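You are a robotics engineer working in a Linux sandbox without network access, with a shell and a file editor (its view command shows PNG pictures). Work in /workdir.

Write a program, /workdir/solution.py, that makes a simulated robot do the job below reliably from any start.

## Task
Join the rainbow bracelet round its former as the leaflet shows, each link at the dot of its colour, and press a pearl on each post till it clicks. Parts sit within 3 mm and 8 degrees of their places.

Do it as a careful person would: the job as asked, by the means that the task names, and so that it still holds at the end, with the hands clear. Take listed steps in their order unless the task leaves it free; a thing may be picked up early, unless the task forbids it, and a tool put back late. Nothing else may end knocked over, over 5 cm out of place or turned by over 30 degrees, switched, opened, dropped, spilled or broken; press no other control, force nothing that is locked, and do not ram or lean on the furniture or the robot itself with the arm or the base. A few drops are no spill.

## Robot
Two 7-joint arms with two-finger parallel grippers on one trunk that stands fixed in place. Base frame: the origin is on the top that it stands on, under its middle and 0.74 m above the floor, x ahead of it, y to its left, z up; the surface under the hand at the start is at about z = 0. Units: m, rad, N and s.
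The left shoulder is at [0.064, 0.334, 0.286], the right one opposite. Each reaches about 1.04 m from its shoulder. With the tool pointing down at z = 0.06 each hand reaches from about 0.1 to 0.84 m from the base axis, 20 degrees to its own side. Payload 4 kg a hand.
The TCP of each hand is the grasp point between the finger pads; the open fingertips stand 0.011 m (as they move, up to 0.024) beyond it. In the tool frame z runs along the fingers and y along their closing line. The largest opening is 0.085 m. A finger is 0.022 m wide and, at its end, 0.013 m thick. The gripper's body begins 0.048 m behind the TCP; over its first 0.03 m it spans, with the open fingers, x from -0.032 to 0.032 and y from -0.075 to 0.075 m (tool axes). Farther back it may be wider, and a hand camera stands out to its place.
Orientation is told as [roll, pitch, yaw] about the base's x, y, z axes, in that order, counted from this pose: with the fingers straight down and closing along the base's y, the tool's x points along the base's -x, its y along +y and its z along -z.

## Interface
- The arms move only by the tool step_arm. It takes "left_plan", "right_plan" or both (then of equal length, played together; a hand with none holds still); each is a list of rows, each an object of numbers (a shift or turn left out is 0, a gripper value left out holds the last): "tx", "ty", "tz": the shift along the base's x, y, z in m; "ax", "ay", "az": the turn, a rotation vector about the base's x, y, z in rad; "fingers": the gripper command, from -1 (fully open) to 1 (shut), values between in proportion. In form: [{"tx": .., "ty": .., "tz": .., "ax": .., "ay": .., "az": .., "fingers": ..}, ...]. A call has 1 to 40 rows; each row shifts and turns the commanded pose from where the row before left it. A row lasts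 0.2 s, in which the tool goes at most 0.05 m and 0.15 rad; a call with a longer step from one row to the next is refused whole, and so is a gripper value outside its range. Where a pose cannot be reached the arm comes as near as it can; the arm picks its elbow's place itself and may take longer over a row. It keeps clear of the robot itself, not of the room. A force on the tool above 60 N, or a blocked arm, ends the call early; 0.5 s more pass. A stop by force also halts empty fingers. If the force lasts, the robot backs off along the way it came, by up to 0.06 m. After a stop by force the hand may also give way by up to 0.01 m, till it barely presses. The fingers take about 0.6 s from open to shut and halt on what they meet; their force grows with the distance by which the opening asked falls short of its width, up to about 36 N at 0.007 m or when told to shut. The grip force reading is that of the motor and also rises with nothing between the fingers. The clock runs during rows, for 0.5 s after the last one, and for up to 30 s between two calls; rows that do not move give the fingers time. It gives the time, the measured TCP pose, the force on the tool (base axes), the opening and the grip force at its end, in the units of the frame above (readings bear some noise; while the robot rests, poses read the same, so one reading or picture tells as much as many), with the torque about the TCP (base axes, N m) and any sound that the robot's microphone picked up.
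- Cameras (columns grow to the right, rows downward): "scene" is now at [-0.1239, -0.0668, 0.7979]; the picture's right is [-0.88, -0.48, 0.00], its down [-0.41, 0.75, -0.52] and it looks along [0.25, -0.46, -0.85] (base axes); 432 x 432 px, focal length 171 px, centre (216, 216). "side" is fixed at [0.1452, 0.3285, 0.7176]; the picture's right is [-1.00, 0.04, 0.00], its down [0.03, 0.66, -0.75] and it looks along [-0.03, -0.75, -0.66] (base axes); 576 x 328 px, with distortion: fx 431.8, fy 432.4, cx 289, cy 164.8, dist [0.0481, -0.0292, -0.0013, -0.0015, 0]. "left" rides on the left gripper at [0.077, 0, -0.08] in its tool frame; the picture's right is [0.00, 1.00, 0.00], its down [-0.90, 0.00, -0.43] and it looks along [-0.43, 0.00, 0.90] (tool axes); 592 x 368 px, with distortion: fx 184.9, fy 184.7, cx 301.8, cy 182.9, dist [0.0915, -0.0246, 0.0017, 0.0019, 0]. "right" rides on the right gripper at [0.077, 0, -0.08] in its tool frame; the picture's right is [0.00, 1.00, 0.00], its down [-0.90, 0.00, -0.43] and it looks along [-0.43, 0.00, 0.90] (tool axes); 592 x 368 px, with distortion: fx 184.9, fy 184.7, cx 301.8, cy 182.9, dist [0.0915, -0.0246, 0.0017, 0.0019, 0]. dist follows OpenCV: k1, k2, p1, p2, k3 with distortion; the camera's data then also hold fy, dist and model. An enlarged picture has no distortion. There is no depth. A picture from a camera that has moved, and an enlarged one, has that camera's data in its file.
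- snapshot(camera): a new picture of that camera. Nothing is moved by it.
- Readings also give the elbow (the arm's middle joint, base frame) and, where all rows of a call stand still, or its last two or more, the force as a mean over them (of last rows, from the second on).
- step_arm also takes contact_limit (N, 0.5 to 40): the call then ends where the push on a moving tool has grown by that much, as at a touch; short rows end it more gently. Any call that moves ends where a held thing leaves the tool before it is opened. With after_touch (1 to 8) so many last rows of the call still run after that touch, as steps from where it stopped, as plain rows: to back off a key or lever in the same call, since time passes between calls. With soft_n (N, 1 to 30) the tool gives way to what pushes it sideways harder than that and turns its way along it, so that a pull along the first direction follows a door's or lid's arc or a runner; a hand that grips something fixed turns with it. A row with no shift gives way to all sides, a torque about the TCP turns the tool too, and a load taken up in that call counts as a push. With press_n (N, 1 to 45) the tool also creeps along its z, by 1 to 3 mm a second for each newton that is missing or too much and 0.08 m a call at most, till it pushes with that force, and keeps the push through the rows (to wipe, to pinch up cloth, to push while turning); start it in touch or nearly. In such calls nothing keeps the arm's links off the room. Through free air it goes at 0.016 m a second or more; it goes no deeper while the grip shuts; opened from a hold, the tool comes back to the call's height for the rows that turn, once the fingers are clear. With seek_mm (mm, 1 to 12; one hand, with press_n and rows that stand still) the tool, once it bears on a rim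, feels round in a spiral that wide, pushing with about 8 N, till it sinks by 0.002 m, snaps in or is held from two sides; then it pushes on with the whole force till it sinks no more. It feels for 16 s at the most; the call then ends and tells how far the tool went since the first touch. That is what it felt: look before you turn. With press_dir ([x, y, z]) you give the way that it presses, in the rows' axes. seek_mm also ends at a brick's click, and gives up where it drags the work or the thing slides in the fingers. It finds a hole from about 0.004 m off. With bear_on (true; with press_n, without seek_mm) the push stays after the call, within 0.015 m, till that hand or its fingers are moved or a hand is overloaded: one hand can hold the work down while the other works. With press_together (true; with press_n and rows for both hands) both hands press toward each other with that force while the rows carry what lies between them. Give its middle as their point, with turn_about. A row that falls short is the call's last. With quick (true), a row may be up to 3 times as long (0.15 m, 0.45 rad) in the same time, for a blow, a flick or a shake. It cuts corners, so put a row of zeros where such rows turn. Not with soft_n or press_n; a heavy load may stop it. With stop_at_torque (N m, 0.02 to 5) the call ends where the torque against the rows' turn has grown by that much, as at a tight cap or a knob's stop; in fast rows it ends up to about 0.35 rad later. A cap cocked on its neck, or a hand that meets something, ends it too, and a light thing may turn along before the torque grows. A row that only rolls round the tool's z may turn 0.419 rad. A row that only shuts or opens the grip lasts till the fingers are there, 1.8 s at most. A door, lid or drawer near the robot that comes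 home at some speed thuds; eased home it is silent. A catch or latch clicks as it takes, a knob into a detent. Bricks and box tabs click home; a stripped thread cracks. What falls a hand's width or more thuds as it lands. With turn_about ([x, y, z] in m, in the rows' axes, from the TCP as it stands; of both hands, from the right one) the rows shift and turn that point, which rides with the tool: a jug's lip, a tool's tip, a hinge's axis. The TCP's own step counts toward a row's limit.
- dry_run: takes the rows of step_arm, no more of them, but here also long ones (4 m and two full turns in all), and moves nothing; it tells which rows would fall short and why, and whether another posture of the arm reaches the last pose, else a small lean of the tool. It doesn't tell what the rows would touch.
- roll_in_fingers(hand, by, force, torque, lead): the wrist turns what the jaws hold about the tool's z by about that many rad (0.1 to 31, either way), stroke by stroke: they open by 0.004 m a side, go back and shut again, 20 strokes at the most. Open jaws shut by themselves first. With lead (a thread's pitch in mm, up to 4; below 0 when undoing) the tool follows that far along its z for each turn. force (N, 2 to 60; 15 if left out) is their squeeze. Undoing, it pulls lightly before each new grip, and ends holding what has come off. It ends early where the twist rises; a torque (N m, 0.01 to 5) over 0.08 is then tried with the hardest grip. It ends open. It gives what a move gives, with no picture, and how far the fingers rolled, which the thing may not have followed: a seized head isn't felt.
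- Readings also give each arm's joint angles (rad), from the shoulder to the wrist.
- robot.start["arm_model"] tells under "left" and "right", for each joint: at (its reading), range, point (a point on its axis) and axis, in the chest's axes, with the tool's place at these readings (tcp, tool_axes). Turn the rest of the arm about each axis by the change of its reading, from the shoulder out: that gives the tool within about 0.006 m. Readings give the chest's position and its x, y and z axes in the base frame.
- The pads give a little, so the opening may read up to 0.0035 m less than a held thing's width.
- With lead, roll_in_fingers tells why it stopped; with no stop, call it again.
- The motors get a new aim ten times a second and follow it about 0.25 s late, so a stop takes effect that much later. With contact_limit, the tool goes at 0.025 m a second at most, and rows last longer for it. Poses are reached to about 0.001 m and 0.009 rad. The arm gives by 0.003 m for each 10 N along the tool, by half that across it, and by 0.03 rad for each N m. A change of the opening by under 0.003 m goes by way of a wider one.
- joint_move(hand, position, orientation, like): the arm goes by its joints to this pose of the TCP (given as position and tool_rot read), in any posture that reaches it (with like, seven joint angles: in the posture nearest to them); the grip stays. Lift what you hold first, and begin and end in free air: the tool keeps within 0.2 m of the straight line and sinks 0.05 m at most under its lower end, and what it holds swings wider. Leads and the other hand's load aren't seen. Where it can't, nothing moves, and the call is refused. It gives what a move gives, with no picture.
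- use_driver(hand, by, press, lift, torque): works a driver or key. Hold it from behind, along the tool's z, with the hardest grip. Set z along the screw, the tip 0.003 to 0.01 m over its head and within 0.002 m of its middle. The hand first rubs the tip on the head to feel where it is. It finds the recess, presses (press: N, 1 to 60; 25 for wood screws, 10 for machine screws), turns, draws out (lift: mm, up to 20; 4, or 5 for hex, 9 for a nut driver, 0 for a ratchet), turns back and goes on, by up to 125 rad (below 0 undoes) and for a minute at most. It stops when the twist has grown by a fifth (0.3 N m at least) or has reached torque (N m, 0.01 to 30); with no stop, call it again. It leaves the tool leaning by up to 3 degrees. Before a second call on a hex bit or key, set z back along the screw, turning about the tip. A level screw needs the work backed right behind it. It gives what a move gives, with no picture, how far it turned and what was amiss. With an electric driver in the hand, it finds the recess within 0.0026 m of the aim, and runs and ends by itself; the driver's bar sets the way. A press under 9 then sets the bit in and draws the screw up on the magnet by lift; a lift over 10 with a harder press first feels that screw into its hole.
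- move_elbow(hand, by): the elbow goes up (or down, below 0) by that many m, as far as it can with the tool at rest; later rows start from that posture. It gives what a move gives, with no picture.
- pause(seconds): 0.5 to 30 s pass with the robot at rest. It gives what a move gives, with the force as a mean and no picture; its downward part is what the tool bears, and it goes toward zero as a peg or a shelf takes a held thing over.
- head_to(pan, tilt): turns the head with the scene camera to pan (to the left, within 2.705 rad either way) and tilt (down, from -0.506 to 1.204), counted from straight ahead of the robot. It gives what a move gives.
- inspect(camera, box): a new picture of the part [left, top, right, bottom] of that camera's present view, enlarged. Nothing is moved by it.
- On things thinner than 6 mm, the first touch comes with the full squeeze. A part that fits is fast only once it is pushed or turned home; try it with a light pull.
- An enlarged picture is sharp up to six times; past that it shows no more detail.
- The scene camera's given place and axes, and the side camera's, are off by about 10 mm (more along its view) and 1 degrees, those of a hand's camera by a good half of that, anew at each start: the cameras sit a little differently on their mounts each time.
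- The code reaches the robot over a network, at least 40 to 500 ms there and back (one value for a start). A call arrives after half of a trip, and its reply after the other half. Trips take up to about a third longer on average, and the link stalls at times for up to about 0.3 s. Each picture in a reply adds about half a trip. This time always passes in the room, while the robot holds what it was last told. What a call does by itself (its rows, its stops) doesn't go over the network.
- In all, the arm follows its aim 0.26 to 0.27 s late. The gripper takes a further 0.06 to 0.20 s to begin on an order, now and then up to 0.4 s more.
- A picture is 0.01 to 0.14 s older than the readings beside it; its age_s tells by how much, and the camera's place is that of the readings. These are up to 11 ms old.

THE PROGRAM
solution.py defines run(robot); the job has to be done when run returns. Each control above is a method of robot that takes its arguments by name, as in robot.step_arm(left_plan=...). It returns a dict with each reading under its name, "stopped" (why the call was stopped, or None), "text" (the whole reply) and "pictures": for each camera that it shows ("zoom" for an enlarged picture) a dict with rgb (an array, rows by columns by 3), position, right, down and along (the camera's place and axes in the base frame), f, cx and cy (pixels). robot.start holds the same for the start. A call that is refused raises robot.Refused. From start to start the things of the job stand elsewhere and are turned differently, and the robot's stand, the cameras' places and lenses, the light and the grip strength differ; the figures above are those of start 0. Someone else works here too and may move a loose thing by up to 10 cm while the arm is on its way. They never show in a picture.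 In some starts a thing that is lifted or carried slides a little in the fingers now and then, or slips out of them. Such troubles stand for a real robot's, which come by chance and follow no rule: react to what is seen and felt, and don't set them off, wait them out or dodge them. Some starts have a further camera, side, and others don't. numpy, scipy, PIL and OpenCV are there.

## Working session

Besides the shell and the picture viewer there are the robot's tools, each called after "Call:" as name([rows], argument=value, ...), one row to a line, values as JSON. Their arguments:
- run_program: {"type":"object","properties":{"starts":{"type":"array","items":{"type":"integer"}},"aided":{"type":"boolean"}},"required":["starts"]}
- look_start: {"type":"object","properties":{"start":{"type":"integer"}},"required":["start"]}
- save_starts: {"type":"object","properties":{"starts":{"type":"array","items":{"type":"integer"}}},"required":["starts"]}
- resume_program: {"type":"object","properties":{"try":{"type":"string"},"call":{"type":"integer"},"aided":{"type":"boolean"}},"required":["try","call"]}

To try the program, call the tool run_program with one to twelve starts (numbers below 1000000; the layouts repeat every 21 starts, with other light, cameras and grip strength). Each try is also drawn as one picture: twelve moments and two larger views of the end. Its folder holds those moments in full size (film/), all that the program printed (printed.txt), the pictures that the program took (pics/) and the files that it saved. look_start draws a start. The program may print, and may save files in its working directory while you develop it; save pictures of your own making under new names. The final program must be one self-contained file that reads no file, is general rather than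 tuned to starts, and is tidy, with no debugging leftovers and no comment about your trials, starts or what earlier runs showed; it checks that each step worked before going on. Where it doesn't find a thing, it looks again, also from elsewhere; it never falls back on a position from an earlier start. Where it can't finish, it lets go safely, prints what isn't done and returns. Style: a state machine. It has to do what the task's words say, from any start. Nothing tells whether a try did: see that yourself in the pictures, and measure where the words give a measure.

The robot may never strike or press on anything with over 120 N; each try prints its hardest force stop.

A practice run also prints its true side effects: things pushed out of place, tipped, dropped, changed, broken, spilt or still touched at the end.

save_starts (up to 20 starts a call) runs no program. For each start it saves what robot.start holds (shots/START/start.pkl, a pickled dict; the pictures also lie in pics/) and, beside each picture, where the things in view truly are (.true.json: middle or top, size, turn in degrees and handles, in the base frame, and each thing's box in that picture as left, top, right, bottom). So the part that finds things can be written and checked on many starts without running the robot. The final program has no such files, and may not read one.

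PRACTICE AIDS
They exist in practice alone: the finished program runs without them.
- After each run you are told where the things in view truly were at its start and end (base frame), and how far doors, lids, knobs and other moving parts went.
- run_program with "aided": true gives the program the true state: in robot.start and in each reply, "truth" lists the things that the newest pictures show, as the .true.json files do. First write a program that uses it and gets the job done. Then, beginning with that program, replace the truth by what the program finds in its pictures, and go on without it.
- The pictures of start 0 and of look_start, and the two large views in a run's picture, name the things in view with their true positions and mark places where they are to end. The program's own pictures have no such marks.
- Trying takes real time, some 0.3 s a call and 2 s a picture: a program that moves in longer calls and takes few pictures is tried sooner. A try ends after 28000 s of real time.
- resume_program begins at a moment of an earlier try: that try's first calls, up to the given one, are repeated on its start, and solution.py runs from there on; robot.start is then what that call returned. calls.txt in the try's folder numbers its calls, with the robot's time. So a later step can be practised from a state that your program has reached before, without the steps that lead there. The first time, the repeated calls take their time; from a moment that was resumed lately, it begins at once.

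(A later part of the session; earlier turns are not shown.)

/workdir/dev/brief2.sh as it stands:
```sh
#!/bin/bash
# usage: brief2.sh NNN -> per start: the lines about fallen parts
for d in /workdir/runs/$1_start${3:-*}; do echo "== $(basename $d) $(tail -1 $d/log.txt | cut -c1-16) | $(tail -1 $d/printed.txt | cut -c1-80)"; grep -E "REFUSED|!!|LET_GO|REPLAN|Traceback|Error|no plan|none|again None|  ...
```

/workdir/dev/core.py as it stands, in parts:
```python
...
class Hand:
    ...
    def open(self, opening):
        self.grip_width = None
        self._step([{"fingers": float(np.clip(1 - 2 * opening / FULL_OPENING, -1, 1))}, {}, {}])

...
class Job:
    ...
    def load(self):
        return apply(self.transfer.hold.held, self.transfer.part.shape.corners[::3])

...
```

Call:
run_program(starts=[66,67,68,69,70,72], aided=true)

```text
start 66: the program ran to its end; ended at 1082 s after 573 calls; force stops 0; side effects: none; picture: runs/036_start66/film.png
truly, at the start (base frame, m): bracelet link middle [0.212, -0.408, 0.011], turned 15.0 degrees; bracelet link middle [0.119, -0.146, 0.015], turned 66.0 degrees; bracelet link middle [0.043, -0.14, 0.011], turned -118.0 degrees; bracelet link middle [0.306, -0.4, 0.015], turned 73.0 degrees; bracelet link middle [0.251, -0.506, 0.011], turned 85.0 degrees; pearl cap middle [0.14, -0.048, 0.011], turned -49.0 degrees; pearl cap middle [0.173, -0.085, 0.011], turned -49.0 degrees; pearl cap middle [0.206, -0.123, 0.011], turned -49.0 degrees; pearl cap middle [0.239, -0.16, 0.011], turned -49.0 degrees; pearl cap middle [0.272, -0.198, 0.011], turned -49.0 degrees; pearl cap middle [0.305, -0.235, 0.011], turned -49.0 degrees; rainbow bracelet leaflet middle [0.428, -0.115, 0.133], turned -42.0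 degrees; masking tape roll middle [0.757, -0.233, 0.012], turned -45.0 degrees; felt pearl pad middle [0.223, -0.142, 0.003], turned -49.0 degrees
truly, at the end (base frame, m): bracelet link middle [0.188, -0.278, 0.023], turned -15.0 degrees; bracelet link middle [0.164, -0.301, 0.027], turned -76.0 degrees; bracelet link middle [0.132, -0.293, 0.023], turned -135.0 degrees; bracelet link middle [0.123, -0.26, 0.027], turned 165.0 degrees; bracelet link middle [0.147, -0.236, 0.023], turned 105.0 degrees; pearl cap middle [0.181, -0.295, 0.039], turned 26.0 degrees; pearl cap middle [0.13, -0.244, 0.039], turned 59.0 degrees; pearl cap middle [0.165, -0.234, 0.039], turned 44.0 degrees; pearl cap middle [0.121, -0.278, 0.039], turned 26.0 degrees; pearl cap middle [0.146, -0.303, 0.039], turned -34.0 degrees; pearl cap middle [0.191, -0.26, 0.039], turned 126.0 degrees; starter link middle [0.18, -0.245, 0.027], turned 44.0 degrees; felt pearl pad middle [0.223, -0.142, 0.003], turned -49.0 degrees; rainbow bracelet leaflet middle [0.428, -0.115, 0.133], turned -42.0 degrees
dropping blue [ 242. -339.   67.]
carry: forced drop
dropping pearl [ 130. -242.   65.]
carry: forced drop
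dropping pearl [ 186. -293.   65.]
carry: forced drop
The bracelet is finished.

start 67: the program ran to its end; ended at 828 s after 419 calls; force stops 0; side effects: none; picture: runs/036_start67/film.png
truly, at the start (base frame, m): bracelet link middle [0.186, -0.41, 0.011], turned 17.0 degrees; bracelet link middle [0.1, -0.077, 0.015], turned 50.0 degrees; bracelet link middle [0.038, -0.086, 0.011], turned -148.0 degrees; bracelet link middle [0.237, -0.349, 0.015], turned 85.0 degrees; bracelet link middle [0.273, -0.482, 0.011], turned 57.0 degrees; pearl cap middle [0.201, -0.157, 0.011], turned -49.0 degrees; pearl cap middle [0.233, -0.195, 0.011], turned -49.0 degrees; pearl cap middle [0.266, -0.232, 0.011], turned -49.0 degrees; pearl cap middle [0.299, -0.27, 0.011], turned -49.0 degrees; pearl cap middle [0.331, -0.308, 0.011], turned -49.0 degrees; pearl cap middle [0.364, -0.346, 0.011], turned -49.0 degrees; rainbow bracelet leaflet middle [0.328, 0.002, 0.133], turned -51.0 degrees; felt pearl pad middle [0.282, -0.251, 0.003], turned -49.0 degrees; starter link middle [0.179, -0.245, 0.027], turned 45.0 degrees
truly, at the end (base frame, m): bracelet link middle [0.188, -0.278, 0.023], turned -15.0 degrees; bracelet link middle [0.164, -0.301, 0.027], turned -75.0 degrees; bracelet link middle [0.132, -0.293, 0.023], turned -135.0 degrees; bracelet link middle [0.123, -0.26, 0.027], turned 165.0 degrees; bracelet link middle [0.147, -0.237, 0.023], turned 105.0 degrees; pearl cap middle [0.13, -0.244, 0.039], turned -4.0 degrees; pearl cap middle [0.121, -0.278, 0.039], turned 26.0 degrees; pearl cap middle [0.146, -0.304, 0.039], turned -154.0 degrees; pearl cap middle [0.181, -0.294, 0.039], turned -64.0 degrees; pearl cap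 middle [0.165, -0.234, 0.039], turned -94.0 degrees; pearl cap middle [0.19, -0.26, 0.039], turned -35.0 degrees; starter link middle [0.179, -0.245, 0.027], turned 44.0 degrees; felt pearl pad middle [0.282, -0.251, 0.003], turned -49.0 degrees; rainbow bracelet leaflet middle [0.328, 0.002, 0.133], turned -51.0 degrees
dropping blue [ 235. -350.   71.]
carry: forced drop
The bracelet is finished.

start 68: the program ran to its end; ended at 935 s after 461 calls; force stops 0; side effects: none; picture: runs/036_start68/film.png
truly, at the start (base frame, m): bracelet link middle [0.159, -0.392, 0.011], turned 13.0 degrees; bracelet link middle [0.015, -0.136, 0.015], turned 51.0 degrees; bracelet link middle [0.02, -0.219, 0.011], turned -134.0 degrees; bracelet link middle [0.334, -0.333, 0.015], turned 73.0 degrees; bracelet link middle [0.305, -0.415, 0.011], turned 87.0 degrees; pearl cap middle [0.204, -0.115, 0.011], turned -39.0 degrees; pearl cap middle [0.243, -0.147, 0.011], turned -39.0 degrees; pearl cap middle [0.282, -0.178, 0.011], turned -39.0 degrees; pearl cap middle [0.321, -0.21, 0.011], turned -39.0 degrees; pearl cap middle [0.359, -0.241, 0.011], turned -39.0 degrees; pearl cap middle [0.398, -0.273, 0.011], turned -39.0 degrees; rainbow bracelet leaflet middle [0.324, 0.041, 0.133], turned -42.0 degrees; felt pearl pad middle [0.301, -0.194, 0.003], turned -39.0 degrees; starter link middle [0.179, -0.245, 0.027], turned 45.0 degrees
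truly, at the end (base frame, m): bracelet link middle [0.188, -0.278, 0.023], turned -16.0 degrees; bracelet link middle [0.164, -0.302, 0.027], turned -75.0 degrees; bracelet link middle [0.132, -0.293, 0.023], turned -135.0 degrees; bracelet link middle [0.123, -0.26, 0.027], turned 165.0 degrees; bracelet link middle [0.147, -0.236, 0.023], turned 104.0 degrees; pearl cap middle [0.13, -0.243, 0.039], turned 6.0 degrees; pearl cap middle [0.121, -0.278, 0.039], turned 7.0 degrees; pearl cap middle [0.146, -0.304, 0.039], turned -23.0 degrees; pearl cap middle [0.191, -0.26, 0.039], turned 36.0 degrees; pearl cap middle [0.181, -0.295, 0.039], turned -24.0 degrees; pearl cap middle [0.165, -0.234, 0.039], turned -116.0 degrees; starter link middle [0.18, -0.245, 0.027], turned 45.0 degrees; felt pearl pad middle [0.301, -0.194, 0.003], turned -39.0 degrees; rainbow bracelet leaflet middle [0.324, 0.041, 0.133], turned -42.0 degrees
dropping yellow [ 243. -307.   67.]
carry: forced drop
dropping pearl [ 215. -277.   65.]
carry: forced drop
The bracelet is finished.

start 69: the program ran to its end; ended at 2001 s after 858 calls; force stops 0; side effects: lb pearl5 is still touched; picture: runs/036_start69/film.png
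truly, at the start (base frame, m): bracelet link middle [0.314, -0.389, 0.011], turned 18.0 degrees; bracelet link middle [0.103, -0.157, 0.015], turned 50.0 degrees; bracelet link middle [0.039, -0.215, 0.011], turned -91.0 degrees; bracelet link middle [0.264, -0.3, 0.015], turned 33.0 degrees; bracelet link middle [0.221, -0.368, 0.011], turned 85.0 degrees; pearl cap middle [0.189, -0.122, 0.011], turned -50.0 degrees; pearl cap middle [0.221, -0.16, 0.011], turned -50.0 degrees; pearl cap middle [0.253, -0.198, 0.011], turned -50.0 degrees; pearl cap middle [0.286, -0.236, 0.011], turned -50.0 degrees; pearl cap middle [0.318, -0.274, 0.011], turned -50.0 degrees; rainbow bracelet leaflet middle [0.319, 0.021, 0.133], turned -54.0 degrees; felt pearl pad middle [0.237, -0.179, 0.003], turned -50.0 degrees
truly, at the end (base frame, m): bracelet link middle [0.188, -0.277, 0.023], turned -16.0 degrees; bracelet link middle [0.164, -0.301, 0.027], turned -75.0 degrees; bracelet link middle [0.132, -0.293, 0.023], turned -135.0 degrees; bracelet link middle [0.123, -0.26, 0.027], turned 165.0 degrees; bracelet link middle [0.147, -0.237, 0.023], turned 105.0 degrees; pearl cap middle [0.157, -0.083, 0.011], turned -50.0 degrees; pearl cap middle [0.189, -0.122, 0.011], turned -50.0 degrees; pearl cap middle [0.121, -0.278, 0.039], turned 25.0 degrees; pearl cap middle [0.253, -0.198, 0.011], turned -50.0 degrees; pearl cap middle [0.286, -0.236, 0.011], turned -50.0 degrees; pearl cap middle [0.035, -0.169, 0.055], turned 84.0 degrees; starter link middle [0.18, -0.245, 0.027], turned 45.0 degrees; felt pearl pad middle [0.237, -0.179, 0.003], turned -50.0 degrees; rainbow bracelet leaflet middle [0.319, 0.021, 0.133], turned -54.0 degrees
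dropping yellow [ 164. -300.   69.]
carry: forced drop
dropping green [ 135. -292.   70.]
carry: forced drop
pick: the part has slipped from its grip
dropping pearl [ 133. -255.   65.]
carry: forced drop
CUT at limit

start 70: the program ran to its end; ended at 1408 s after 612 calls; force stops 0; side effects: none; picture: runs/036_start70/film.png
truly, at the start (base frame, m): bracelet link middle [0.185, -0.427, 0.011], turned 55.0 degrees; bracelet link middle [0.085, -0.111, 0.015], turned 73.0 degrees; bracelet link middle [0.033, -0.195, 0.011], turned -141.0 degrees; bracelet link middle [0.253, -0.339, 0.015], turned 79.0 degrees; bracelet link middle [0.316, -0.373, 0.011], turned 65.0 degrees; pearl cap middle [0.216, -0.143, 0.011], turned -46.0 degrees; pearl cap middle [0.25, -0.179, 0.011], turned -46.0 degrees; pearl cap middle [0.285, -0.215, 0.011], turned -46.0 degrees; pearl cap middle [0.32, -0.251, 0.011], turned -46.0 degrees; pearl cap middle [0.355, -0.287, 0.011], turned -46.0 degrees; pearl cap middle [0.389, -0.323, 0.011], turned -46.0 degrees; rainbow bracelet leaflet middle [0.38, -0.023, 0.133], turned -44.0 degrees; masking tape roll middle [0.757, -0.233, 0.012], turned -45.0 degrees; felt pearl pad middle [0.303, -0.233, 0.003], turned -46.0 degrees; starter link middle [0.179, -0.245, 0.027], turned 45.0 degrees
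truly, at the end (base frame, m): bracelet link middle [0.189, -0.278, 0.023], turned -15.0 degrees; bracelet link middle [0.165, -0.301, 0.027], turned -75.0 degrees; bracelet link middle [0.133, -0.292, 0.023], turned -135.0 degrees; bracelet link middle [0.123, -0.26, 0.027], turned 166.0 degrees; bracelet link middle [0.169, -0.273, 0.031], turned 137.0 degrees; pearl cap middle [0.216, -0.143, 0.011], turned -46.0 degrees; pearl cap middle [0.25, -0.179, 0.011], turned -46.0 degrees; pearl cap middle [0.285, -0.215, 0.011], turned -46.0 degrees; pearl cap middle [0.32, -0.251, 0.011], turned -46.0 degrees; pearl cap middle [0.355, -0.287, 0.011], turned -46.0 degrees; pearl cap middle [0.389, -0.323, 0.011], turned -46.0 degrees; starter link middle [0.18, -0.245, 0.027], turned 45.0 degrees; felt pearl pad middle [0.303, -0.233, 0.003], turned -46.0 degrees; rainbow bracelet leaflet middle [0.38, -0.023, 0.133], turned -44.0 degrees
dropping blue [ 129. -261.   70.]
carry: forced drop
dropping purple [ 186. -268.   70.]
carry: forced drop
Not done: purple link, pearl 5, pearl 4, pearl 6, pearl 3, pearl 1, pearl 2

start 72: the program ran to its end; ended at 1016 s after 547 calls; force stops 0; side effects: none; picture: runs/036_start72/film.png
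truly, at the start (base frame, m): bracelet link middle [0.187, -0.393, 0.011], turned 22.0 degrees; bracelet link middle [0.054, -0.179, 0.015], turned 35.0 degrees; bracelet link middle [0.005, -0.203, 0.011], turned -92.0 degrees; bracelet link middle [0.265, -0.343, 0.015], turned 59.0 degrees; bracelet link middle [0.395, -0.443, 0.011], turned 49.0 degrees; pearl cap middle [0.157, -0.111, 0.011], turned -45.0 degrees; pearl cap middle [0.192, -0.147, 0.011], turned -45.0 degrees; pearl cap middle [0.227, -0.182, 0.011], turned -45.0 degrees; pearl cap middle [0.262, -0.218, 0.011], turned -45.0 degrees; pearl cap middle [0.297, -0.253, 0.011], turned -45.0 degrees; pearl cap middle [0.332, -0.289, 0.011], turned -45.0 degrees; rainbow bracelet leaflet middle [0.443, -0.106, 0.133], turned -55.0 degrees; masking tape roll middle [0.757, -0.233, 0.012], turned -45.0 degrees; starter link middle [0.179, -0.245, 0.027], turned 45.0 degrees; felt pearl pad middle [0.245, -0.2, 0.003], turned -45.0 degrees
truly, at the end (base frame, m): bracelet link middle [0.204, -0.27, 0.025], turned 140.0 degrees; bracelet link middle [0.164, -0.301, 0.027], turned -75.0 degrees; bracelet link middle [0.005, -0.203, 0.011], turned -92.0 degrees; bracelet link middle [0.124, -0.26, 0.027], turned 165.0 degrees; bracelet link middle [0.395, -0.443, 0.011], turned 49.0 degrees; pearl cap middle [0.157, -0.111, 0.011], turned -45.0 degrees; pearl cap middle [0.192, -0.147, 0.011], turned -45.0 degrees; pearl cap middle [0.227, -0.182, 0.011], turned -45.0 degrees; pearl cap middle [0.262, -0.218, 0.011], turned -45.0 degrees; pearl cap middle [0.298, -0.248, 0.011], turned -57.0 degrees; pearl cap middle [0.332, -0.289, 0.011], turned -45.0 degrees; starter link middle [0.179, -0.245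, 0.027], turned 45.0 degrees; felt pearl pad middle [0.245, -0.2, 0.003], turned -45.0 degrees; rainbow bracelet leaflet middle [0.443, -0.106, 0.133], turned -55.0 degrees
dropping yellow [ 167. -298.   69.]
carry: forced drop
carry: the part has slipped from its grip
dropping orange [ 187. -277.   69.]
carry: forced drop
pick: the part has slipped from its grip
Not done: orange link, green link, purple link, pearl 5, pearl 4, pearl 6, pearl 3, pearl 1, pearl 2
```

```bash
cd /workdir; for s in 69 70 72; do dev/brief2.sh 036 48 $s; done
```

```text
== 036_start69 2001.3 c859 END | CUT at limit
 163.5 !! Hindered forced drop
 240.6 examine yellow [ 176. -394.    9.] (185.8 -388.2 8.7) tilt 102 best 0.77 [('br', [0.173, -0.395, 0.007], 102)] 12.9s
 240.6 plan left STAGE (95.1 -168.9 10.9) w48 tilt 105 lean 10 drop 0 cost 8.58 2.9s
 318.1 examine yellow [ 106. -169.   11.] (93.8 -168.5 8.6) tilt 102 best 0.77 [('br', [0.109, -0.169, 0.007], 102)] 15.6s
 318.1 plan left STAGE (-44.9 -168.9 0.9) w41 tilt 0 lean 40 drop 0 cost 5.32 4.1s
 397.6 examine yellow [ -43. -169.   11.] (-46.0 -169.0 1.0) tilt 0 best 0.81 [('br', [-0.043, -0.169, 0.015], 0)] 12.7s
 397.6 plan left STAGE (95.1 -168.9 0.9) w41 tilt 0 lean -20 drop 0 cost 1.74 3.5s
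 560.6 !! Hindered forced drop
 636.8 examine green [ 137. -294.   32.] (129.3 -295.5 32.1) tilt 66 best 0.72 [('br', [0.136, -0.289, 0.039], 66)] 15.8s
 636.8 plan left STAGE (295.1 -348.9 0.9) w48 tilt 0 lean -50 drop 0 cost 5.18 1.9s
 715.5 examine green [ 293. -348.   11.] (293.7 -347.6 0.2) tilt 1 best 0.78 [('br', [0.292, -0.346, 0.011], 0)] 11.2s
 827.1 !! Hindered the part has slipped from its grip
 943.0 LET_GO r green link
 943.0 redirect 84 True STAGE tilt 0 drop 5.0 cost 0.4
1075.0 LET_GO r green link
1075.0 redirect 84 True STAGE tilt 0 drop 5.0 cost 0.2
1180.8 REPLAN r green link
1180.8 redirect 41 True STAGE tilt 0 drop 0.0 cost 3.2
1319.3 !! Hindered forced drop
1406.0 examine pearl [ 136. -253.   18.] (132.9 -254.9 24.4) tilt 85 best 0.89 [('pe', [0.139, -0.254, 0.024], 86)] 4.3s
1406.0 no plan 1.3s
1406.0 PUSH r pearl 5
1406.0 DRAG r pearl 5
1406.0 sweep left (150.9 -256.0 54.9) [ 17. -17.   0.] cost 6.2 2.9s
1425.0 no plan 1.3s
1425.0 PUSH l pearl 5
1425.0 DRAG l pearl 5
1425.0 sweep left (150.3 -255.8 55.7) [ 17. -17.   0.] cost 3.1 3.0s
1499.9 examine pearl [ 152. -268.   26.] (132.3 -253.7 24.5) tilt 85 best 0.82 [('pe', [0.138, -0.254, 0.024], 86)] 4.3s
1499.9 no plan 1.3s
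1499.9 PUSH l pearl 5
1499.9 DRAG l pearl 5
1499.9 sweep left (150.3 -255.6 55.0) [ 17. -17.   0.] cost 3.3 2.9s
1577.8 examine pearl [ 151. -267.   25.] (137.0 -258.1 28.8) tilt 132 best 0.85 [('pe', [0.142, -0.258, 0.025], 126)] 4.4s
1577.8 no plan 1.3s
1577.8 PUSH l pearl 5
1577.8 DRAG l pearl 5
1577.8 sweep left (150.7 -259.7 56.5) [10. -6.  0.] cost 3.0 3.2s
1660.2 examine pearl [ 149. -263.   25.] (147.9 -260.0 28.8) tilt 180 best 0.93 [('pe', [0.148, -0.26, 0.024], 180)] 6.0s
1660.2 no plan 2.9s
1660.2 PUSH l pearl 5
1660.2 DRAG l pearl 5
1660.2 sweep left (156.1 -257.7 52.8) [ 8. -8.  0.] cost 2.4 5.0s
1744.6 examine pearl [ 155. -267.   23.] None tilt False best 0.3 [('pe', [0.147, -0.263, 0.024], 180)] 5.4s
1786.3 examine pearl [ 146. -263.   19.] (146.8 -262.8 29.9) tilt 180 best 0.91 [('pe', [0.147, -0.263, 0.024], 180)] 4.8s
1825.7 no plan 1.7s
1825.7 PUSH l pearl 4
1825.7 DRAG l pearl 4
== 036_start70 1408.4 c612 END | Not done: purple link, pearl 5, pearl 4, pearl 6, pearl 3, pearl 1, pearl 2
 109.6 !! Hindered forced drop
 203.6 examine blue [ 112. -252.   23.] (114.7 -252.6 12.6) tilt 0 best 0.75 [('br', [0.112, -0.252, 0.027], 0)] 15.8s
 380.3 !! Hindered forced drop
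 444.1 examine purple [ 165. -271.   31.] (168.9 -272.2 20.8) tilt 8 best 0.72 [('br', [0.166, -0.271, 0.03], 7)] 14.2s
 444.1 no plan 1.1s
 444.1 PUSH l purple link
 444.1 sweep none 0.2s
 444.1 DRAG l purple link
 444.1 sweep left (183.7 -263.5 68.2) [10.  6.  0.] cost 1.5 3.9s
 512.6 examine purple [ 175. -266.   31.] (169.1 -270.7 21.1) tilt 8 best 0.74 [('br', [0.166, -0.269, 0.03], 7)] 13.4s
 512.6 no plan 1.1s
 512.6 PUSH l purple link
 512.6 sweep none 0.1s
 512.6 DRAG l purple link
 512.6 sweep left (183.3 -260.3 68.4) [12.  3.  0.] cost 1.1 3.7s
 574.2 examine purple [ 176. -267.   31.] (169.5 -270.1 21.3) tilt 8 best 0.71 [('br', [0.167, -0.269, 0.03], 7)] 15.9s
 574.2 no plan 1.5s
 574.2 PUSH l purple link
 574.2 sweep none 0.1s
 574.2 DRAG l purple link
 574.2 sweep left (183.7 -260.2 68.7) [23.  6.  0.] cost 1.1 3.8s
 647.5 examine purple [ 185. -263.   31.] (170.7 -272.0 20.7) tilt 9 best 0.72 [('br', [0.188, -0.277, 0.023], 0)] 14.7s
 647.5 no plan 1.1s
 647.5 PUSH l purple link
 647.5 sweep none 0.4s
 647.5 DRAG l purple link
 647.5 sweep left (184.5 -260.2 68.7) [10.  6.  0.] cost 0.9 3.7s
 713.0 examine purple [ 176. -266.   31.] (170.6 -272.2 21.1) tilt 8 best 0.71 [('br', [0.168, -0.271, 0.031], 8)] 14.7s
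 713.0 no plan 1.1s
 713.0 PUSH l purple link
 713.0 sweep none 0.3s
 713.0 DRAG l purple link
 713.0 sweep left (183.8 -260.3 68.2) [12.  3.  0.] cost 1.5 3.7s
 780.9 examine purple [ 177. -268.   31.] (169.4 -271.4 21.3) tilt 7 best 0.65 [('br', [0.168, -0.272, 0.031], 8)] 14.0s
 780.9 no plan 1.1s
 780.9 PUSH l purple link
 780.9 sweep left (165.6 -300.1 54.0) [-11.  41.   0.] cost 4.8 0.5s
 835.6 examine purple [ 165. -265.   32.] (170.3 -273.0 20.7) tilt 8 best 0.63 [('br', [0.167, -0.272, 0.031], 8)] 14.4s
 835.6 no plan 1.1s
 835.6 PUSH l purple link
 835.6 sweep none 0.3s
 835.6 DRAG l purple link
 835.6 sweep left (182.8 -260.7 67.9) [21. 12.  0.] cost 1.4 3.7s
 904.0 examine purple [ 184. -262.   31.] (170.6 -273.2 20.7) tilt 6 best 0.64 [('br', [0.188, -0.277, 0.023], 0)] 15.6s
 904.0 no plan 1.1s
 904.0 PUSH l purple link
 904.0 sweep none 0.7s
 904.0 DRAG l purple link
== 036_start72 1016.3 c547 END | Not done: orange link, green link, purple link, pearl 5, pearl 4, pearl 6, pearl
 223.8 !! Hindered forced drop
 288.1 examine yellow [ 252. -393.    7.] (239.7 -385.0 11.3) tilt 90 best 0.73 [('br', [0.252, -0.391, 0.008], 90)] 13.0s
 288.1 plan right STAGE (316.4 -368.6 0.4) w41 tilt 0 lean -60 drop 0 cost 4.83 4.7s
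 321.8 plan right STAGE (316.4 -368.6 0.4) w41 tilt 0 lean -60 drop 0 cost 4.87 4.2s
 358.1 !! Hindered the part has slipped from its grip
 436.9 examine yellow [ 245. -268.    8.] (234.4 -266.0 11.1) tilt 89 best 0.83 [('br', [0.248, -0.27, 0.008], 90)] 12.2s
 436.9 plan right STAGE (315.7 -368.1 0.1) w41 tilt 0 lean -40 drop 0 cost 4.97 4.0s
 505.3 examine yellow [ 314. -367.   10.] (316.7 -369.1 0.3) tilt 0 best 0.75 [('br', [0.315, -0.369, 0.015], 0)] 11.1s
 571.8 !! Hindered forced drop
 654.3 examine orange [ 213. -284.   21.] (215.3 -284.9 33.1) tilt 179 best 0.73 [('br', [0.213, -0.284, 0.023], 180)] 14.0s
 654.3 plan right STAGE (255.7 -328.1 10.6) w48 tilt 90 lean -50 drop 4 cost 10.66 2.8s
 680.8 !! Hindered the part has slipped from its grip
```

```bash
cd /workdir && awk '$1>=654' runs/036_start72/log.txt | cut -c1-190 | head -50; echo; awk '$1>=800 && $1<=1260' runs/036_start69/log.txt | cut -c1-170 | grep -vE "APPROACH|CARRY|CHOOSE|RELEASE" | head -70
```

```text
 654.3 c327   examine orange [ 213. -284.   21.] (215.3 -284.9 33.1 | 179.9 -0.8 151.6) tilt 179 best 0.73 v100 [('br', [0.213, -0.284, 0.023], 180)] 14.0s
 654.3 c327 CHOOSE r orange link
 654.3 c327   plan right STAGE (255.7 -328.1 10.6 | 90.0 90.0 0.0) w48 tilt 90 lean -50 drop 4 cost 10.66 2.8s
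 654.3 c327 APPROACH r orange link
 674.6 c331   again (215.0 -284.9 32.9 | 179.9 -0.2 151.6) was (215.3 -284.9 33.1 | 179.9 -0.8 151.6) v101 [0.87]
 674.6 c331 PICK r orange link
 678.0 c332   feel 4.0 reached True off [-0.2 -0.4  0.5] [ 0.1 -0.1  0.1] F [-0.6 -0.9  0.2] open 56.4
 679.4 c333   gripped 47.9
 679.4 c334     < step_arm stopped: stopped in row 4 (right hand): the held thing left the tool; the commanded pose is now the measured one
 680.8 c334   !! Hindered the part has slipped from its grip
 680.8 c334 RECOVER r orange link
 683.8 c336 INSPECT_CLOSELY r orange link
 692.8 c343   ring re 0.2/0.2 ye 0.3/0.1 bl 0.4/-0.1 [102, 103] 0.71 0.81 0.68 0.4s
 692.8 c343 CHOOSE r orange link
 692.8 c343 SEARCH r orange link
 700.5 c349   identify orange (198.1 -268.0 14.5 | -0.5 -2.6 -6.5) False v105 [0.25 0.36 0.29 0.40 0.26 0.17 0.25 0.25] [('br', [0.204, -0.27, 0.025], 125)]
 700.5 c350   identify green (5.6 -199.2 -0.0 | 0.2 0.0 -91.8) True v106 [0.86 0.86] [('br', [0.005, -0.203, 0.011], 0)]
 700.5 c351   identify pearl (157.3 -110.0 5.0 | 0.1 0.0 0.0) True v107 [0.97] [('pe', [0.157, -0.111, 0.011], 0)]
 700.5 c352   identify pearl (262.7 -217.0 5.0 | 0.0 -0.1 0.0) True v108 [0.97] [('pe', [0.262, -0.218, 0.011], 0)]
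 700.5 c353   identify pearl (192.3 -145.6 5.0 | 0.1 -0.0 0.0) True v109 [0.97] [('pe', [0.192, -0.147, 0.011], 0)]
 700.5 c354   identify pearl (227.6 -181.4 5.0 | 0.1 -0.0 0.0) True v110 [0.97] [('pe', [0.227, -0.182, 0.011], 0)]
 700.5 c355   identify pearl (299.1 -247.4 5.0 | 0.0 -0.1 0.0) True v111 [0.96] [('pe', [0.298, -0.248, 0.011], 0)]
 700.5 c356   identify pearl (333.1 -288.4 5.0 | -0.0 -0.1 -0.0) True v112 [0.95] [('pe', [0.332, -0.289, 0.011], 0)]
 713.0 c361   identify orange (199.6 -261.4 29.9 | 178.2 -12.4 -75.2) False v114 [0.19 0.21 0.29 0.22 0.21 0.22 0.20 0.25] [('br', [0.204, -0.27, 0.025], 125)]
 713.0 c362   identify purple (394.3 -445.6 -0.0 | 0.0 -0.2 48.5) True v115 [0.80 0.80] [('br', [0.395, -0.443, 0.011], 0)]
 719.6 c366   identify orange (201.2 -263.7 36.6 | -174.7 0.1 -73.5) False v117 [0.29 0.24 0.27 0.29 0.32 0.29 0.23 0.22] [('br', [0.204, -0.27, 0.025], 125)]
 725.0 c370   identify orange (203.8 -258.7 12.3 | 6.9 2.0 -89.5) False v119 [0.18 0.24 0.22 0.26 0.17 0.18 0.15 0.18] [('br', [0.204, -0.27, 0.025], 125)]
 730.7 c374   identify orange (189.4 -259.9 17.1 | -114.9 -81.2 -89.9) False v121 [0.17 0.17 0.17 0.23 0.25 0.15 0.22 0.18] [('br', [0.204, -0.27, 0.025], 125)]
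 741.1 c379   identify orange (196.3 -275.2 14.1 | -54.8 -71.1 -58.6) False v123 [0.22 0.19 0.23 0.20 0.19 0.28 0.22 0.18] [('br', [0.204, -0.27, 0.025], 125)]
 741.1 c380   identify orange (186.6 -268.2 21.6 | 167.3 -78.2 43.8) False v124 [0.17 0.22 0.18 0.22 0.22 0.28 0.17 0.20] []
 746.7 c384   identify orange (195.3 -265.7 11.6 | 6.8 14.9 5.4) False v126 [0.14 0.15 0.15 0.26 0.16 0.19 0.20 0.23] [('br', [0.204, -0.27, 0.025], 125)]
 756.7 c389   identify orange (198.1 -266.1 32.3 | 177.7 3.7 3.2) False v128 [0.19 0.18 0.20 0.18 0.23 0.18 0.22 0.22] [('br', [0.204, -0.27, 0.025], 125)]
 762.4 c394   identify orange (191.2 -260.9 21.4 | 16.3 75.5 -18.3) False v130 [0.22 0.24 0.25 0.29 0.29 0.31 0.29 0.37] [('br', [0.204, -0.27, 0.025], 125)]
 772.3 c399   identify orange (199.6 -266.7 29.0 | -178.5 7.9 -97.8) False v132 [0.23 0.20 0.25 0.20 0.24 0.27 0.19 0.18] [('br', [0.204, -0.27, 0.025], 125)]
 776.4 c403   identify orange (203.9 -263.7 14.0 | -1.1 3.6 150.0) False v134 [0.29 0.23 0.31 0.27 0.25 0.16 0.18 0.23] [('br', [0.204, -0.27, 0.025], 125)]
 790.4 c409   identify orange (203.5 -272.5 34.4 | -179.6 -1.1 119.3) False v136 [0.19 0.17 0.19 0.23 0.20 0.21 0.22 0.21] [('br', [0.204, -0.27, 0.025], 125)]
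 796.3 c414   identify orange (198.6 -275.4 16.7 | -13.2 -79.5 -89.0) False v138 [0.11 0.20 0.19 0.22 0.17 0.24 0.18 0.19] [('br', [0.204, -0.27, 0.025], 125)]
 810.5 c420   identify orange (228.0 -282.2 20.2 | 152.9 -85.5 174.5) False v140 [0.13 0.11 0.13 0.13 0.20 0.27 0.20 0.13] [('br', [0.204, -0.27, 0.025], 125)]
 815.7 c422     STRAYED [-0.5   0.03 -0.01  2.24 -0.07  1.14  0.88] [ 0.2  -0.    0.21  0.   -0.01  0.    0.01]
 824.4 c426   identify orange (165.2 -242.7 15.8 | 14.3 -65.8 174.4) False v142 [0.16 0.11 0.16 0.11 0.19 0.18 0.12 0.14] []
 829.4 c430   identify orange (209.2 -262.9 17.1 | -31.2 -82.4 58.8) False v144 [0.14 0.20 0.17 0.20 0.31 0.22 0.25 0.20] [('br', [0.204, -0.27, 0.025], 125)]
 829.4 c431   identify orange (204.7 -257.9 21.7 | 170.6 -76.2 -142.0) False v145 [0.20 0.17 0.22 0.11 0.27 0.22 0.25 0.17] []
 834.9 c435   identify orange (194.8 -259.4 17.5 | -48.6 -84.3 -177.2) False v147 [0.21 0.21 0.27 0.21 0.31 0.34 0.19 0.21] [('br', [0.204, -0.27, 0.025], 125)]
 840.3 c438 CHOOSE r orange link
 840.3 c438 SEARCH r orange link
 844.6 c443   identify orange (198.8 -263.9 30.6 | 169.0 25.1 129.5) False v150 [0.15 0.14 0.16 0.22 0.25 0.14 0.25 0.17] [('br', [0.204, -0.27, 0.025], 125)]
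 844.6 c444   identify green (14.6 -198.5 0.2 | 8.9 -0.5 133.4) False v151 [0.14 0.19 0.15 0.19 0.16 0.15 0.18 0.12] [('br', [0.005, -0.203, 0.011], 0)]
 844.6 c445   identify pearl (299.1 -247.7 5.0 | 0.0 -0.0 -0.0) True v152 [0.96] [('pe', [0.298, -0.248, 0.011], 0)]
 844.6 c446   identify pearl (333.1 -288.4 5.0 | 0.1 -0.0 -0.0) True v153 [0.97] [('pe', [0.332, -0.289, 0.011], 0)]
 844.6 c447   identify pearl (262.8 -217.4 5.0 | 0.0 -0.0 0.0) True v154 [0.96] [('pe', [0.262, -0.218, 0.011], 0)]

 806.7 c338   calibrated [ 5.1  6.4 -4.6 -6.6  6.8 -8.7] (155.6 -269.1 12.5 | 0.0 0.0 44.7) 0.16
 806.7 c338   plan right seat w48 tilt 0 lean 50 drop 12 cost 2.85 0.2s
 818.4 c343   again (293.5 -347.1 -0.3 | 0.2 -0.5 149.4) was (293.8 -348.5 -0.6 | 0.2 -1.0 149.5) v93 [0.85]
 818.4 c343 PICK r green link
 822.3 c344   feel 4.0 reached True off [ 0.4 -0.4  0.6] [0.2 0.1 0.2] F [ 0.3 -1.1  0.2] open 56.2
 824.1 c345   gripped 48.1
 824.1 c346     < step_arm stopped: stopped in row 9 (right hand): the held thing left the tool; the commanded pose is now the measured one
 827.1 c346   !! Hindered the part has slipped from its grip
 827.1 c346 RECOVER r green link
 829.9 c348 INSPECT_CLOSELY r green link
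 849.3 c356   ring re 0.8/-0.0 or 0.6/0.2 ye 0.4/0.0 bl 0.1/0.0 [94, 95] 0.71 0.81 0.77 0.68 0.4s
 849.3 c356 SEARCH r green link
 858.3 c362   identify green (295.6 -350.1 0.0 | -0.2 0.2 164.7) True v97 [0.85 0.35] [('br', [0.294, -0.348, 0.011], 0)]
 858.3 c363   identify purple (227.8 -379.6 -0.0 | -0.1 -0.0 146.5) True v98 [0.73 0.73] [('br', [0.226, -0.377, 0.011], 0)]
 858.3 c364   identify pearl (221.8 -160.3 5.1 | 0.1 -0.0 -0.0) True v99 [0.98] [('pe', [0.221, -0.16, 0.011], 0)]
 858.3 c365   identify pearl (253.8 -198.7 5.1 | 0.0 -0.0 0.0) True v100 [0.98] [('pe', [0.253, -0.198, 0.011], 0)]
 858.3 c366   identify pearl (189.7 -121.9 5.1 | 0.1 -0.0 -0.0) True v101 [0.98] [('pe', [0.189, -0.122, 0.011], 0)]
 858.3 c367   identify pearl (157.5 -83.5 5.1 | 0.0 -0.0 -0.0) True v102 [0.98] [('pe', [0.157, -0.083, 0.011], 0)]
 858.3 c368   identify pearl (285.9 -237.2 5.1 | 0.0 -0.1 0.0) True v103 [0.98] [('pe', [0.286, -0.236, 0.011], 0)]
 858.3 c369   identify pearl (317.8 -275.7 5.1 | -0.0 -0.1 -0.0) True v104 [0.97] [('pe', [0.318, -0.274, 0.011], 0)]
 858.3 c369   plan right seat w48 tilt 0 lean 50 drop 12 cost 2.73 0.2s
 877.2 c374   again (294.9 -349.3 -0.3 | 0.1 0.3 164.1) was (295.6 -350.1 0.0 | -0.2 0.2 164.7) v105 [0.86]
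 877.2 c374 PICK r green link
 881.1 c375   feel 4.0 reached True off [-0.9  0.2 -1. ] [-0.1  0.2 -0. ] F [-0.8  0.3  0.3] open 56.1
 882.7 c376   gripped 48.0
 890.0 c379 ALIGN r green link
 891.3 c381   in fingers moved [-1.7 -0.3  1.6] [0.6 3.9 0.3] open 48.0 v106 [0.76 0.77 0.77]
 891.3 c382   ring re 0.5/-0.1 ye 0.4/0.3 bl 0.2/0.0 [94, 95, 107] 0.69 0.70 0.66 0.5s
 891.3 c382 SET_DOWN r green link
 897.0 c383   feel 4.0 reached False off [-0.2 -0.1  6. ] [-0.3  0.1 -0.1] F [0.  0.1 0.8] open 48.0
 899.2 c384 ALIGN r green link
 900.6 c386   in fingers moved [-0.2 -0.1  0.2] [-0.3  0.  -0.2] open 48.0 v108 [0.80 0.80 0.80]
 900.6 c387   ring re 0.3/-0.2 ye 0.6/0.1 bl 0.4/-0.1 [109] 0.74 0.65 0.68 0.2s
 900.6 c387 SET_DOWN r green link
 905.8 c388   feel 4.0 reached False off [-0.9 -0.8  5.9] [ 0.2 -0.2  0.3] F [0.2 0.3 1.2] open 48.0
 908.0 c389 ALIGN r green link
 909.4 c391   in fingers moved [ 0.1  0.1 -0.2] [ 0.1 -0.1  0.2] open 48.0 v110 [0.79 0.80 0.80]
 909.4 c392   ring re 0.3/-0.1 ye 0.4/0.1 bl 0.4/-0.1 [111] 0.73 0.65 0.68 0.2s
 909.4 c392 SET_DOWN r green link
 914.5 c393   feel 4.0 reached False off [0.1 0.1 6.2] [ 0.  -0.2 -0.4] F [ 0.8 -0.3  1.2] open 48.0
 916.8 c394 ALIGN r green link
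 918.1 c396   in fingers moved [ 0.1 -0.  -0.1] [0.1 0.1 0.1] open 48.0 v112 [0.80 0.80 0.80]
 918.1 c397   ring re 0.3/-0.1 ye 0.5/0.1 bl 0.3/-0.1 [113] 0.74 0.61 0.68 0.2s
 918.1 c397 SET_DOWN r green link
 923.3 c398   feel 4.0 reached False off [-1.3  1.   6.5] [-0.   0.3 -0.1] F [-0.4  0.3  0.8] open 48.0
 925.5 c399 ALIGN r green link
 926.8 c401   in fingers moved [ 0.1  0.1 -0.2] [-0.1 -0.2 -0.1] open 48.0 v114 [0.79 0.80 0.80]
 926.8 c402   ring re 0.2/-0.1 ye 0.3/0.1 bl 0.3/-0.1 [115] 0.73 0.64 0.69 0.2s
 926.8 c402 SET_DOWN r green link
 932.0 c403   feel 4.0 reached False off [-0.8 -1.7  6.2] [ 0.1 -0.1  0.1] F [0.1 0.6 0.7] open 48.0
 934.2 c404 ALIGN r green link
 935.5 c406   in fingers moved [-0.2 -0.4  0.3] [-2.6  0.1 -1.5] open 48.0 v116 [0.79 0.82 0.81]
 935.5 c407   ring re 0.4/-0.2 ye 0.4/0.1 bl 0.3/-0.1 [117] 0.72 0.65 0.68 0.2s
 935.5 c407 SET_DOWN r green link
 940.8 c408   feel 4.0 reached False off [ 0.2 -0.1  6. ] [0.2 0.1 0.1] F [-0.1 -0.5  0.1] open 48.0
 943.0 c409 LET_GO r green link
 943.0 c409   redirect 84 True STAGE tilt 0 drop 5.0 cost 0.4
 953.5 c413   feel 4.0 reached False off [-0.3 -0.  31.1] [0.1 0.1 0.1] F [ 0.  -0.1  0.8] open 48.0
 955.4 c414 RECOVER r green link
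 959.6 c416 INSPECT_CLOSELY r green link
 979.2 c425   ring re 0.5/-0.2 or 0.7/0.3 ye 0.3/0.1 bl 0.4/0.0 [118, 119] 0.73 0.84 0.79 0.70 0.5s
 979.2 c425 SEARCH r green link
 988.4 c431   identify green (299.0 -349.0 0.1 | -0.0 0.0 -166.8) True v121 [0.80 0.80] [('br', [0.297, -0.348, 0.011], 0)]
 988.4 c432   identify purple (227.8 -379.5 -0.0 | -0.2 -0.0 146.5) True v122 [0.74 0.74] [('br', [0.226, -0.377, 0.011], 0)]
 988.4 c433   identify pearl (253.7 -198.7 5.1 | 0.0 -0.0 -0.0) True v123 [0.99] [('pe', [0.253, -0.198, 0.011], 0)]
 988.4 c434   identify pearl (221.6 -160.3 5.1 | 0.1 -0.0 0.0) True v124 [0.98] [('pe', [0.221, -0.16, 0.011], 0)]
 988.4 c435   identify pearl (189.6 -121.8 5.1 | 0.0 -0.0 -0.0) True v125 [0.98] [('pe', [0.189, -0.122, 0.011], 0)]
 988.4 c436   identify pearl (157.5 -83.4 5.1 | 0.0 0.0 -0.0) True v126 [0.98] [('pe', [0.157, -0.083, 0.011], 0)]
 988.4 c437   identify pearl (317.9 -275.5 5.1 | -0.0 -0.1 -0.0) True v127 [0.98] [('pe', [0.318, -0.274, 0.011], 0)]
 988.4 c438   identify pearl (285.8 -237.1 5.1 | 0.0 -0.1 0.0) True v128 [0.98] [('pe', [0.286, -0.236, 0.011], 0)]
```

```bash
cd /workdir && cat dev/mv.py | head -30; grep -E "examine purple" runs/036_start70/log.txt | head -2 | cut -c1-200; grep -E "examine pearl" runs/036_start69/log.txt | cut -c1-160; cat > dev/t56.py <<'EOF'
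import pickle,glob,collections,sys
import numpy as np
st=collections.defaultdict(lambda:[0,0,0])
for f in sorted(glob.glob('/workdir/runs/03[3-9]_*/data.pkl')+glob.glob('/workdir/runs/0[4-9]*_*/data.pkl')):
    D=pickle.load(open(f,'rb')); S=D.get('states') or []
    n=0
    for a,b in zip(S,S[1:]):
        if a['name']=='pick': n=0
        if a['name']=='set_down' and a['transfer']['goal'][3]:
            k=(a['step'][1] if a['step'][1]!='pearl' else 'pearl',a['transfer']['grip'],round(a['transfer']['goal'][1]*1e3))
            if n==0: st[k][0]+=1; st[k][1]+=b['name']=='release'
            st[k][2]+=b['name']=='let_go'
            if b['name']!='release' and n in(0,5): print(f.split('/')[3],round(a['time']),k,n,b['name'])
            n+=1
for k in sorted(st): print(k,'n,first ok,gave up',st[k])
EOF
python3 dev/t56.py
```

```text
"""montage of logged views: python3 dev/mv.py RUN START cols scale id id ..."""
import sys,pickle,cv2,numpy as np
run,start,cols,scale=int(sys.argv[1]),int(sys.argv[2]),int(sys.argv[3]),float(sys.argv[4])
D=pickle.load(open(f'/workdir/runs/{run:03d}_start{start}/data.pkl','rb')); ims=[]
for k in map(int,sys.argv[5:]):
    im=cv2.imdecode(D['views'][k]['png'],1)[...,::-1].copy(); im=cv2.resize(im,(int(592*scale),int(368*scale)),interpolation=cv2.INTER_AREA); cv2.putText(im,str(k),(5,20),0,0.7,(0,0,255),2); ims.append(im)
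while len(ims)%cols: ims.append(ims[0]*0)
cv2.imwrite('/workdir/my/a.png',np.vstack([np.hstack(ims[i:i+cols]) for i in range(0,len(ims),cols)]))
 444.1 c252   examine purple [ 165. -271.   31.] (168.9 -272.2 20.8 | -7.7 1.4 124.0) tilt 8 best 0.72 v84  [('br', [0.166, -0.271, 0.03], 7)] 14.2s
 512.6 c277   examine purple [ 175. -266.   31.] (169.1 -270.7 21.1 | -7.0 3.4 124.6) tilt 8 best 0.74 v87  [('br', [0.166, -0.269, 0.03], 7)] 13.4s
1406.0 c630   examine pearl [ 136. -253.   18.] (132.9 -254.9 24.4 | 0.0 84.9 3.8) tilt 85 best 0.89 v188 [('pe', [0.139, -0.254, 0.024], 86)] 4.3s
1499.9 c664   examine pearl [ 152. -268.   26.] (132.3 -253.7 24.5 | 0.0 85.0 -1.9) tilt 85 best 0.82 v191 [('pe', [0.138, -0.254, 0.024], 86)] 4.3s
1577.8 c692   examine pearl [ 151. -267.   25.] (137.0 -258.1 28.8 | -180.0 47.9 178.3) tilt 132 best 0.85 v194 [('pe', [0.142, -0.258, 0.025], 126)] 4.4s
1660.2 c721   examine pearl [ 149. -263.   25.] (147.9 -260.0 28.8 | 180.0 0.2 72.6) tilt 180 best 0.93 v197 [('pe', [0.148, -0.26, 0.024], 180)] 6.0s
1744.6 c750   examine pearl [ 155. -267.   23.] None tilt False best 0.3 v200 [('pe', [0.147, -0.263, 0.024], 180)] 5.4s
1786.3 c774   examine pearl [ 146. -263.   19.] (146.8 -262.8 29.9 | 180.0 0.3 51.3) tilt 180 best 0.91 v212 [('pe', [0.147, -0.263, 0.024], 180)] 4.8s
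1898.3 c820   examine pearl [ 155. -268.   24.] (144.4 -267.6 29.5 | -180.0 19.8 -99.5) tilt 160 best 0.89 v219 [('pe', [0.145, -0.266, 0.024], 180)] 4.3s
1977.0 c848   examine pearl [ 154. -268.   24.] (155.3 -270.7 29.2 | 180.0 48.1 -12.6) tilt 132 best 0.72 v222 [('pe', [0.151, -0.27, 0.025], 126)] 4.4s
033_start75 704 ('pearl', 0, 0) 0 align
033_start75 738 ('pearl', 0, 0) 5 let_go
033_start83 622 ('pearl', 0, 0) 0 align
033_start83 661 ('pearl', 0, 0) 5 let_go
034_start57 424 ('pearl', 0, 0) 0 align
034_start71 180 ('orange', 0, 0) 0 align
034_start96 225 ('blue', 2, 0) 0 align
034_start96 308 ('yellow', 0, 0) 0 align
034_start96 653 ('pearl', 0, 4) 0 align
035_start59 1074 ('pearl', 0, 0) 0 align
035_start59 1119 ('pearl', 0, 0) 0 align
035_start63 298 ('yellow', 0, 0) 0 align
035_start63 1480 ('pearl', 0, 0) 0 align
035_start63 1511 ('pearl', 0, 0) 5 recover
035_start65 934 ('orange', 0, 0) 0 align
036_start69 891 ('green', 2, 12) 0 align
036_start69 936 ('green', 2, 12) 5 let_go
036_start69 1023 ('green', 2, 12) 0 align
036_start69 1067 ('green', 2, 12) 5 let_go
('blue', 0, 0) n,first ok,gave up [12, 12, 0]
('blue', 1, 0) n,first ok,gave up [2, 2, 0]
('blue', 2, 0) n,first ok,gave up [8, 7, 0]
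('green', 0, 0) n,first ok,gave up [7, 7, 0]
('green', 2, 12) n,first ok,gave up [14, 12, 2]
('orange', 0, 0) n,first ok,gave up [8, 6, 0]
('orange', 1, 12) n,first ok,gave up [2, 2, 0]
('orange', 2, 12) n,first ok,gave up [10, 10, 0]
('pearl', 0, 0) n,first ok,gave up [87, 81, 2]
('pearl', 0, 4) n,first ok,gave up [6, 5, 0]
('purple', 0, 0) n,first ok,gave up [11, 11, 0]
('purple', 2, 12) n,first ok,gave up [7, 7, 0]
('yellow', 0, 0) n,first ok,gave up [18, 16, 0]
('yellow', 2, 0) n,first ok,gave up [4, 4, 0]
```

```bash
cd /workdir && python3 dev/mv.py 36 70 3 0.75 82 83 84 && cp my/a.png my/b1.png && python3 dev/mv.py 36 72 3 0.75 102 103 105 && cp my/a.png my/b2.png && python3 dev/mv.py 36 69 3 0.75 106 107 108 && python3 -c "
import cv2,numpy as np
cv2.imwrite('my/a.png',np.vstack([cv2.imread('my/b1.png'),cv2.imread('my/b2.png'),cv2.imread('my/a.png')]))"
```

```text
(no output)
```

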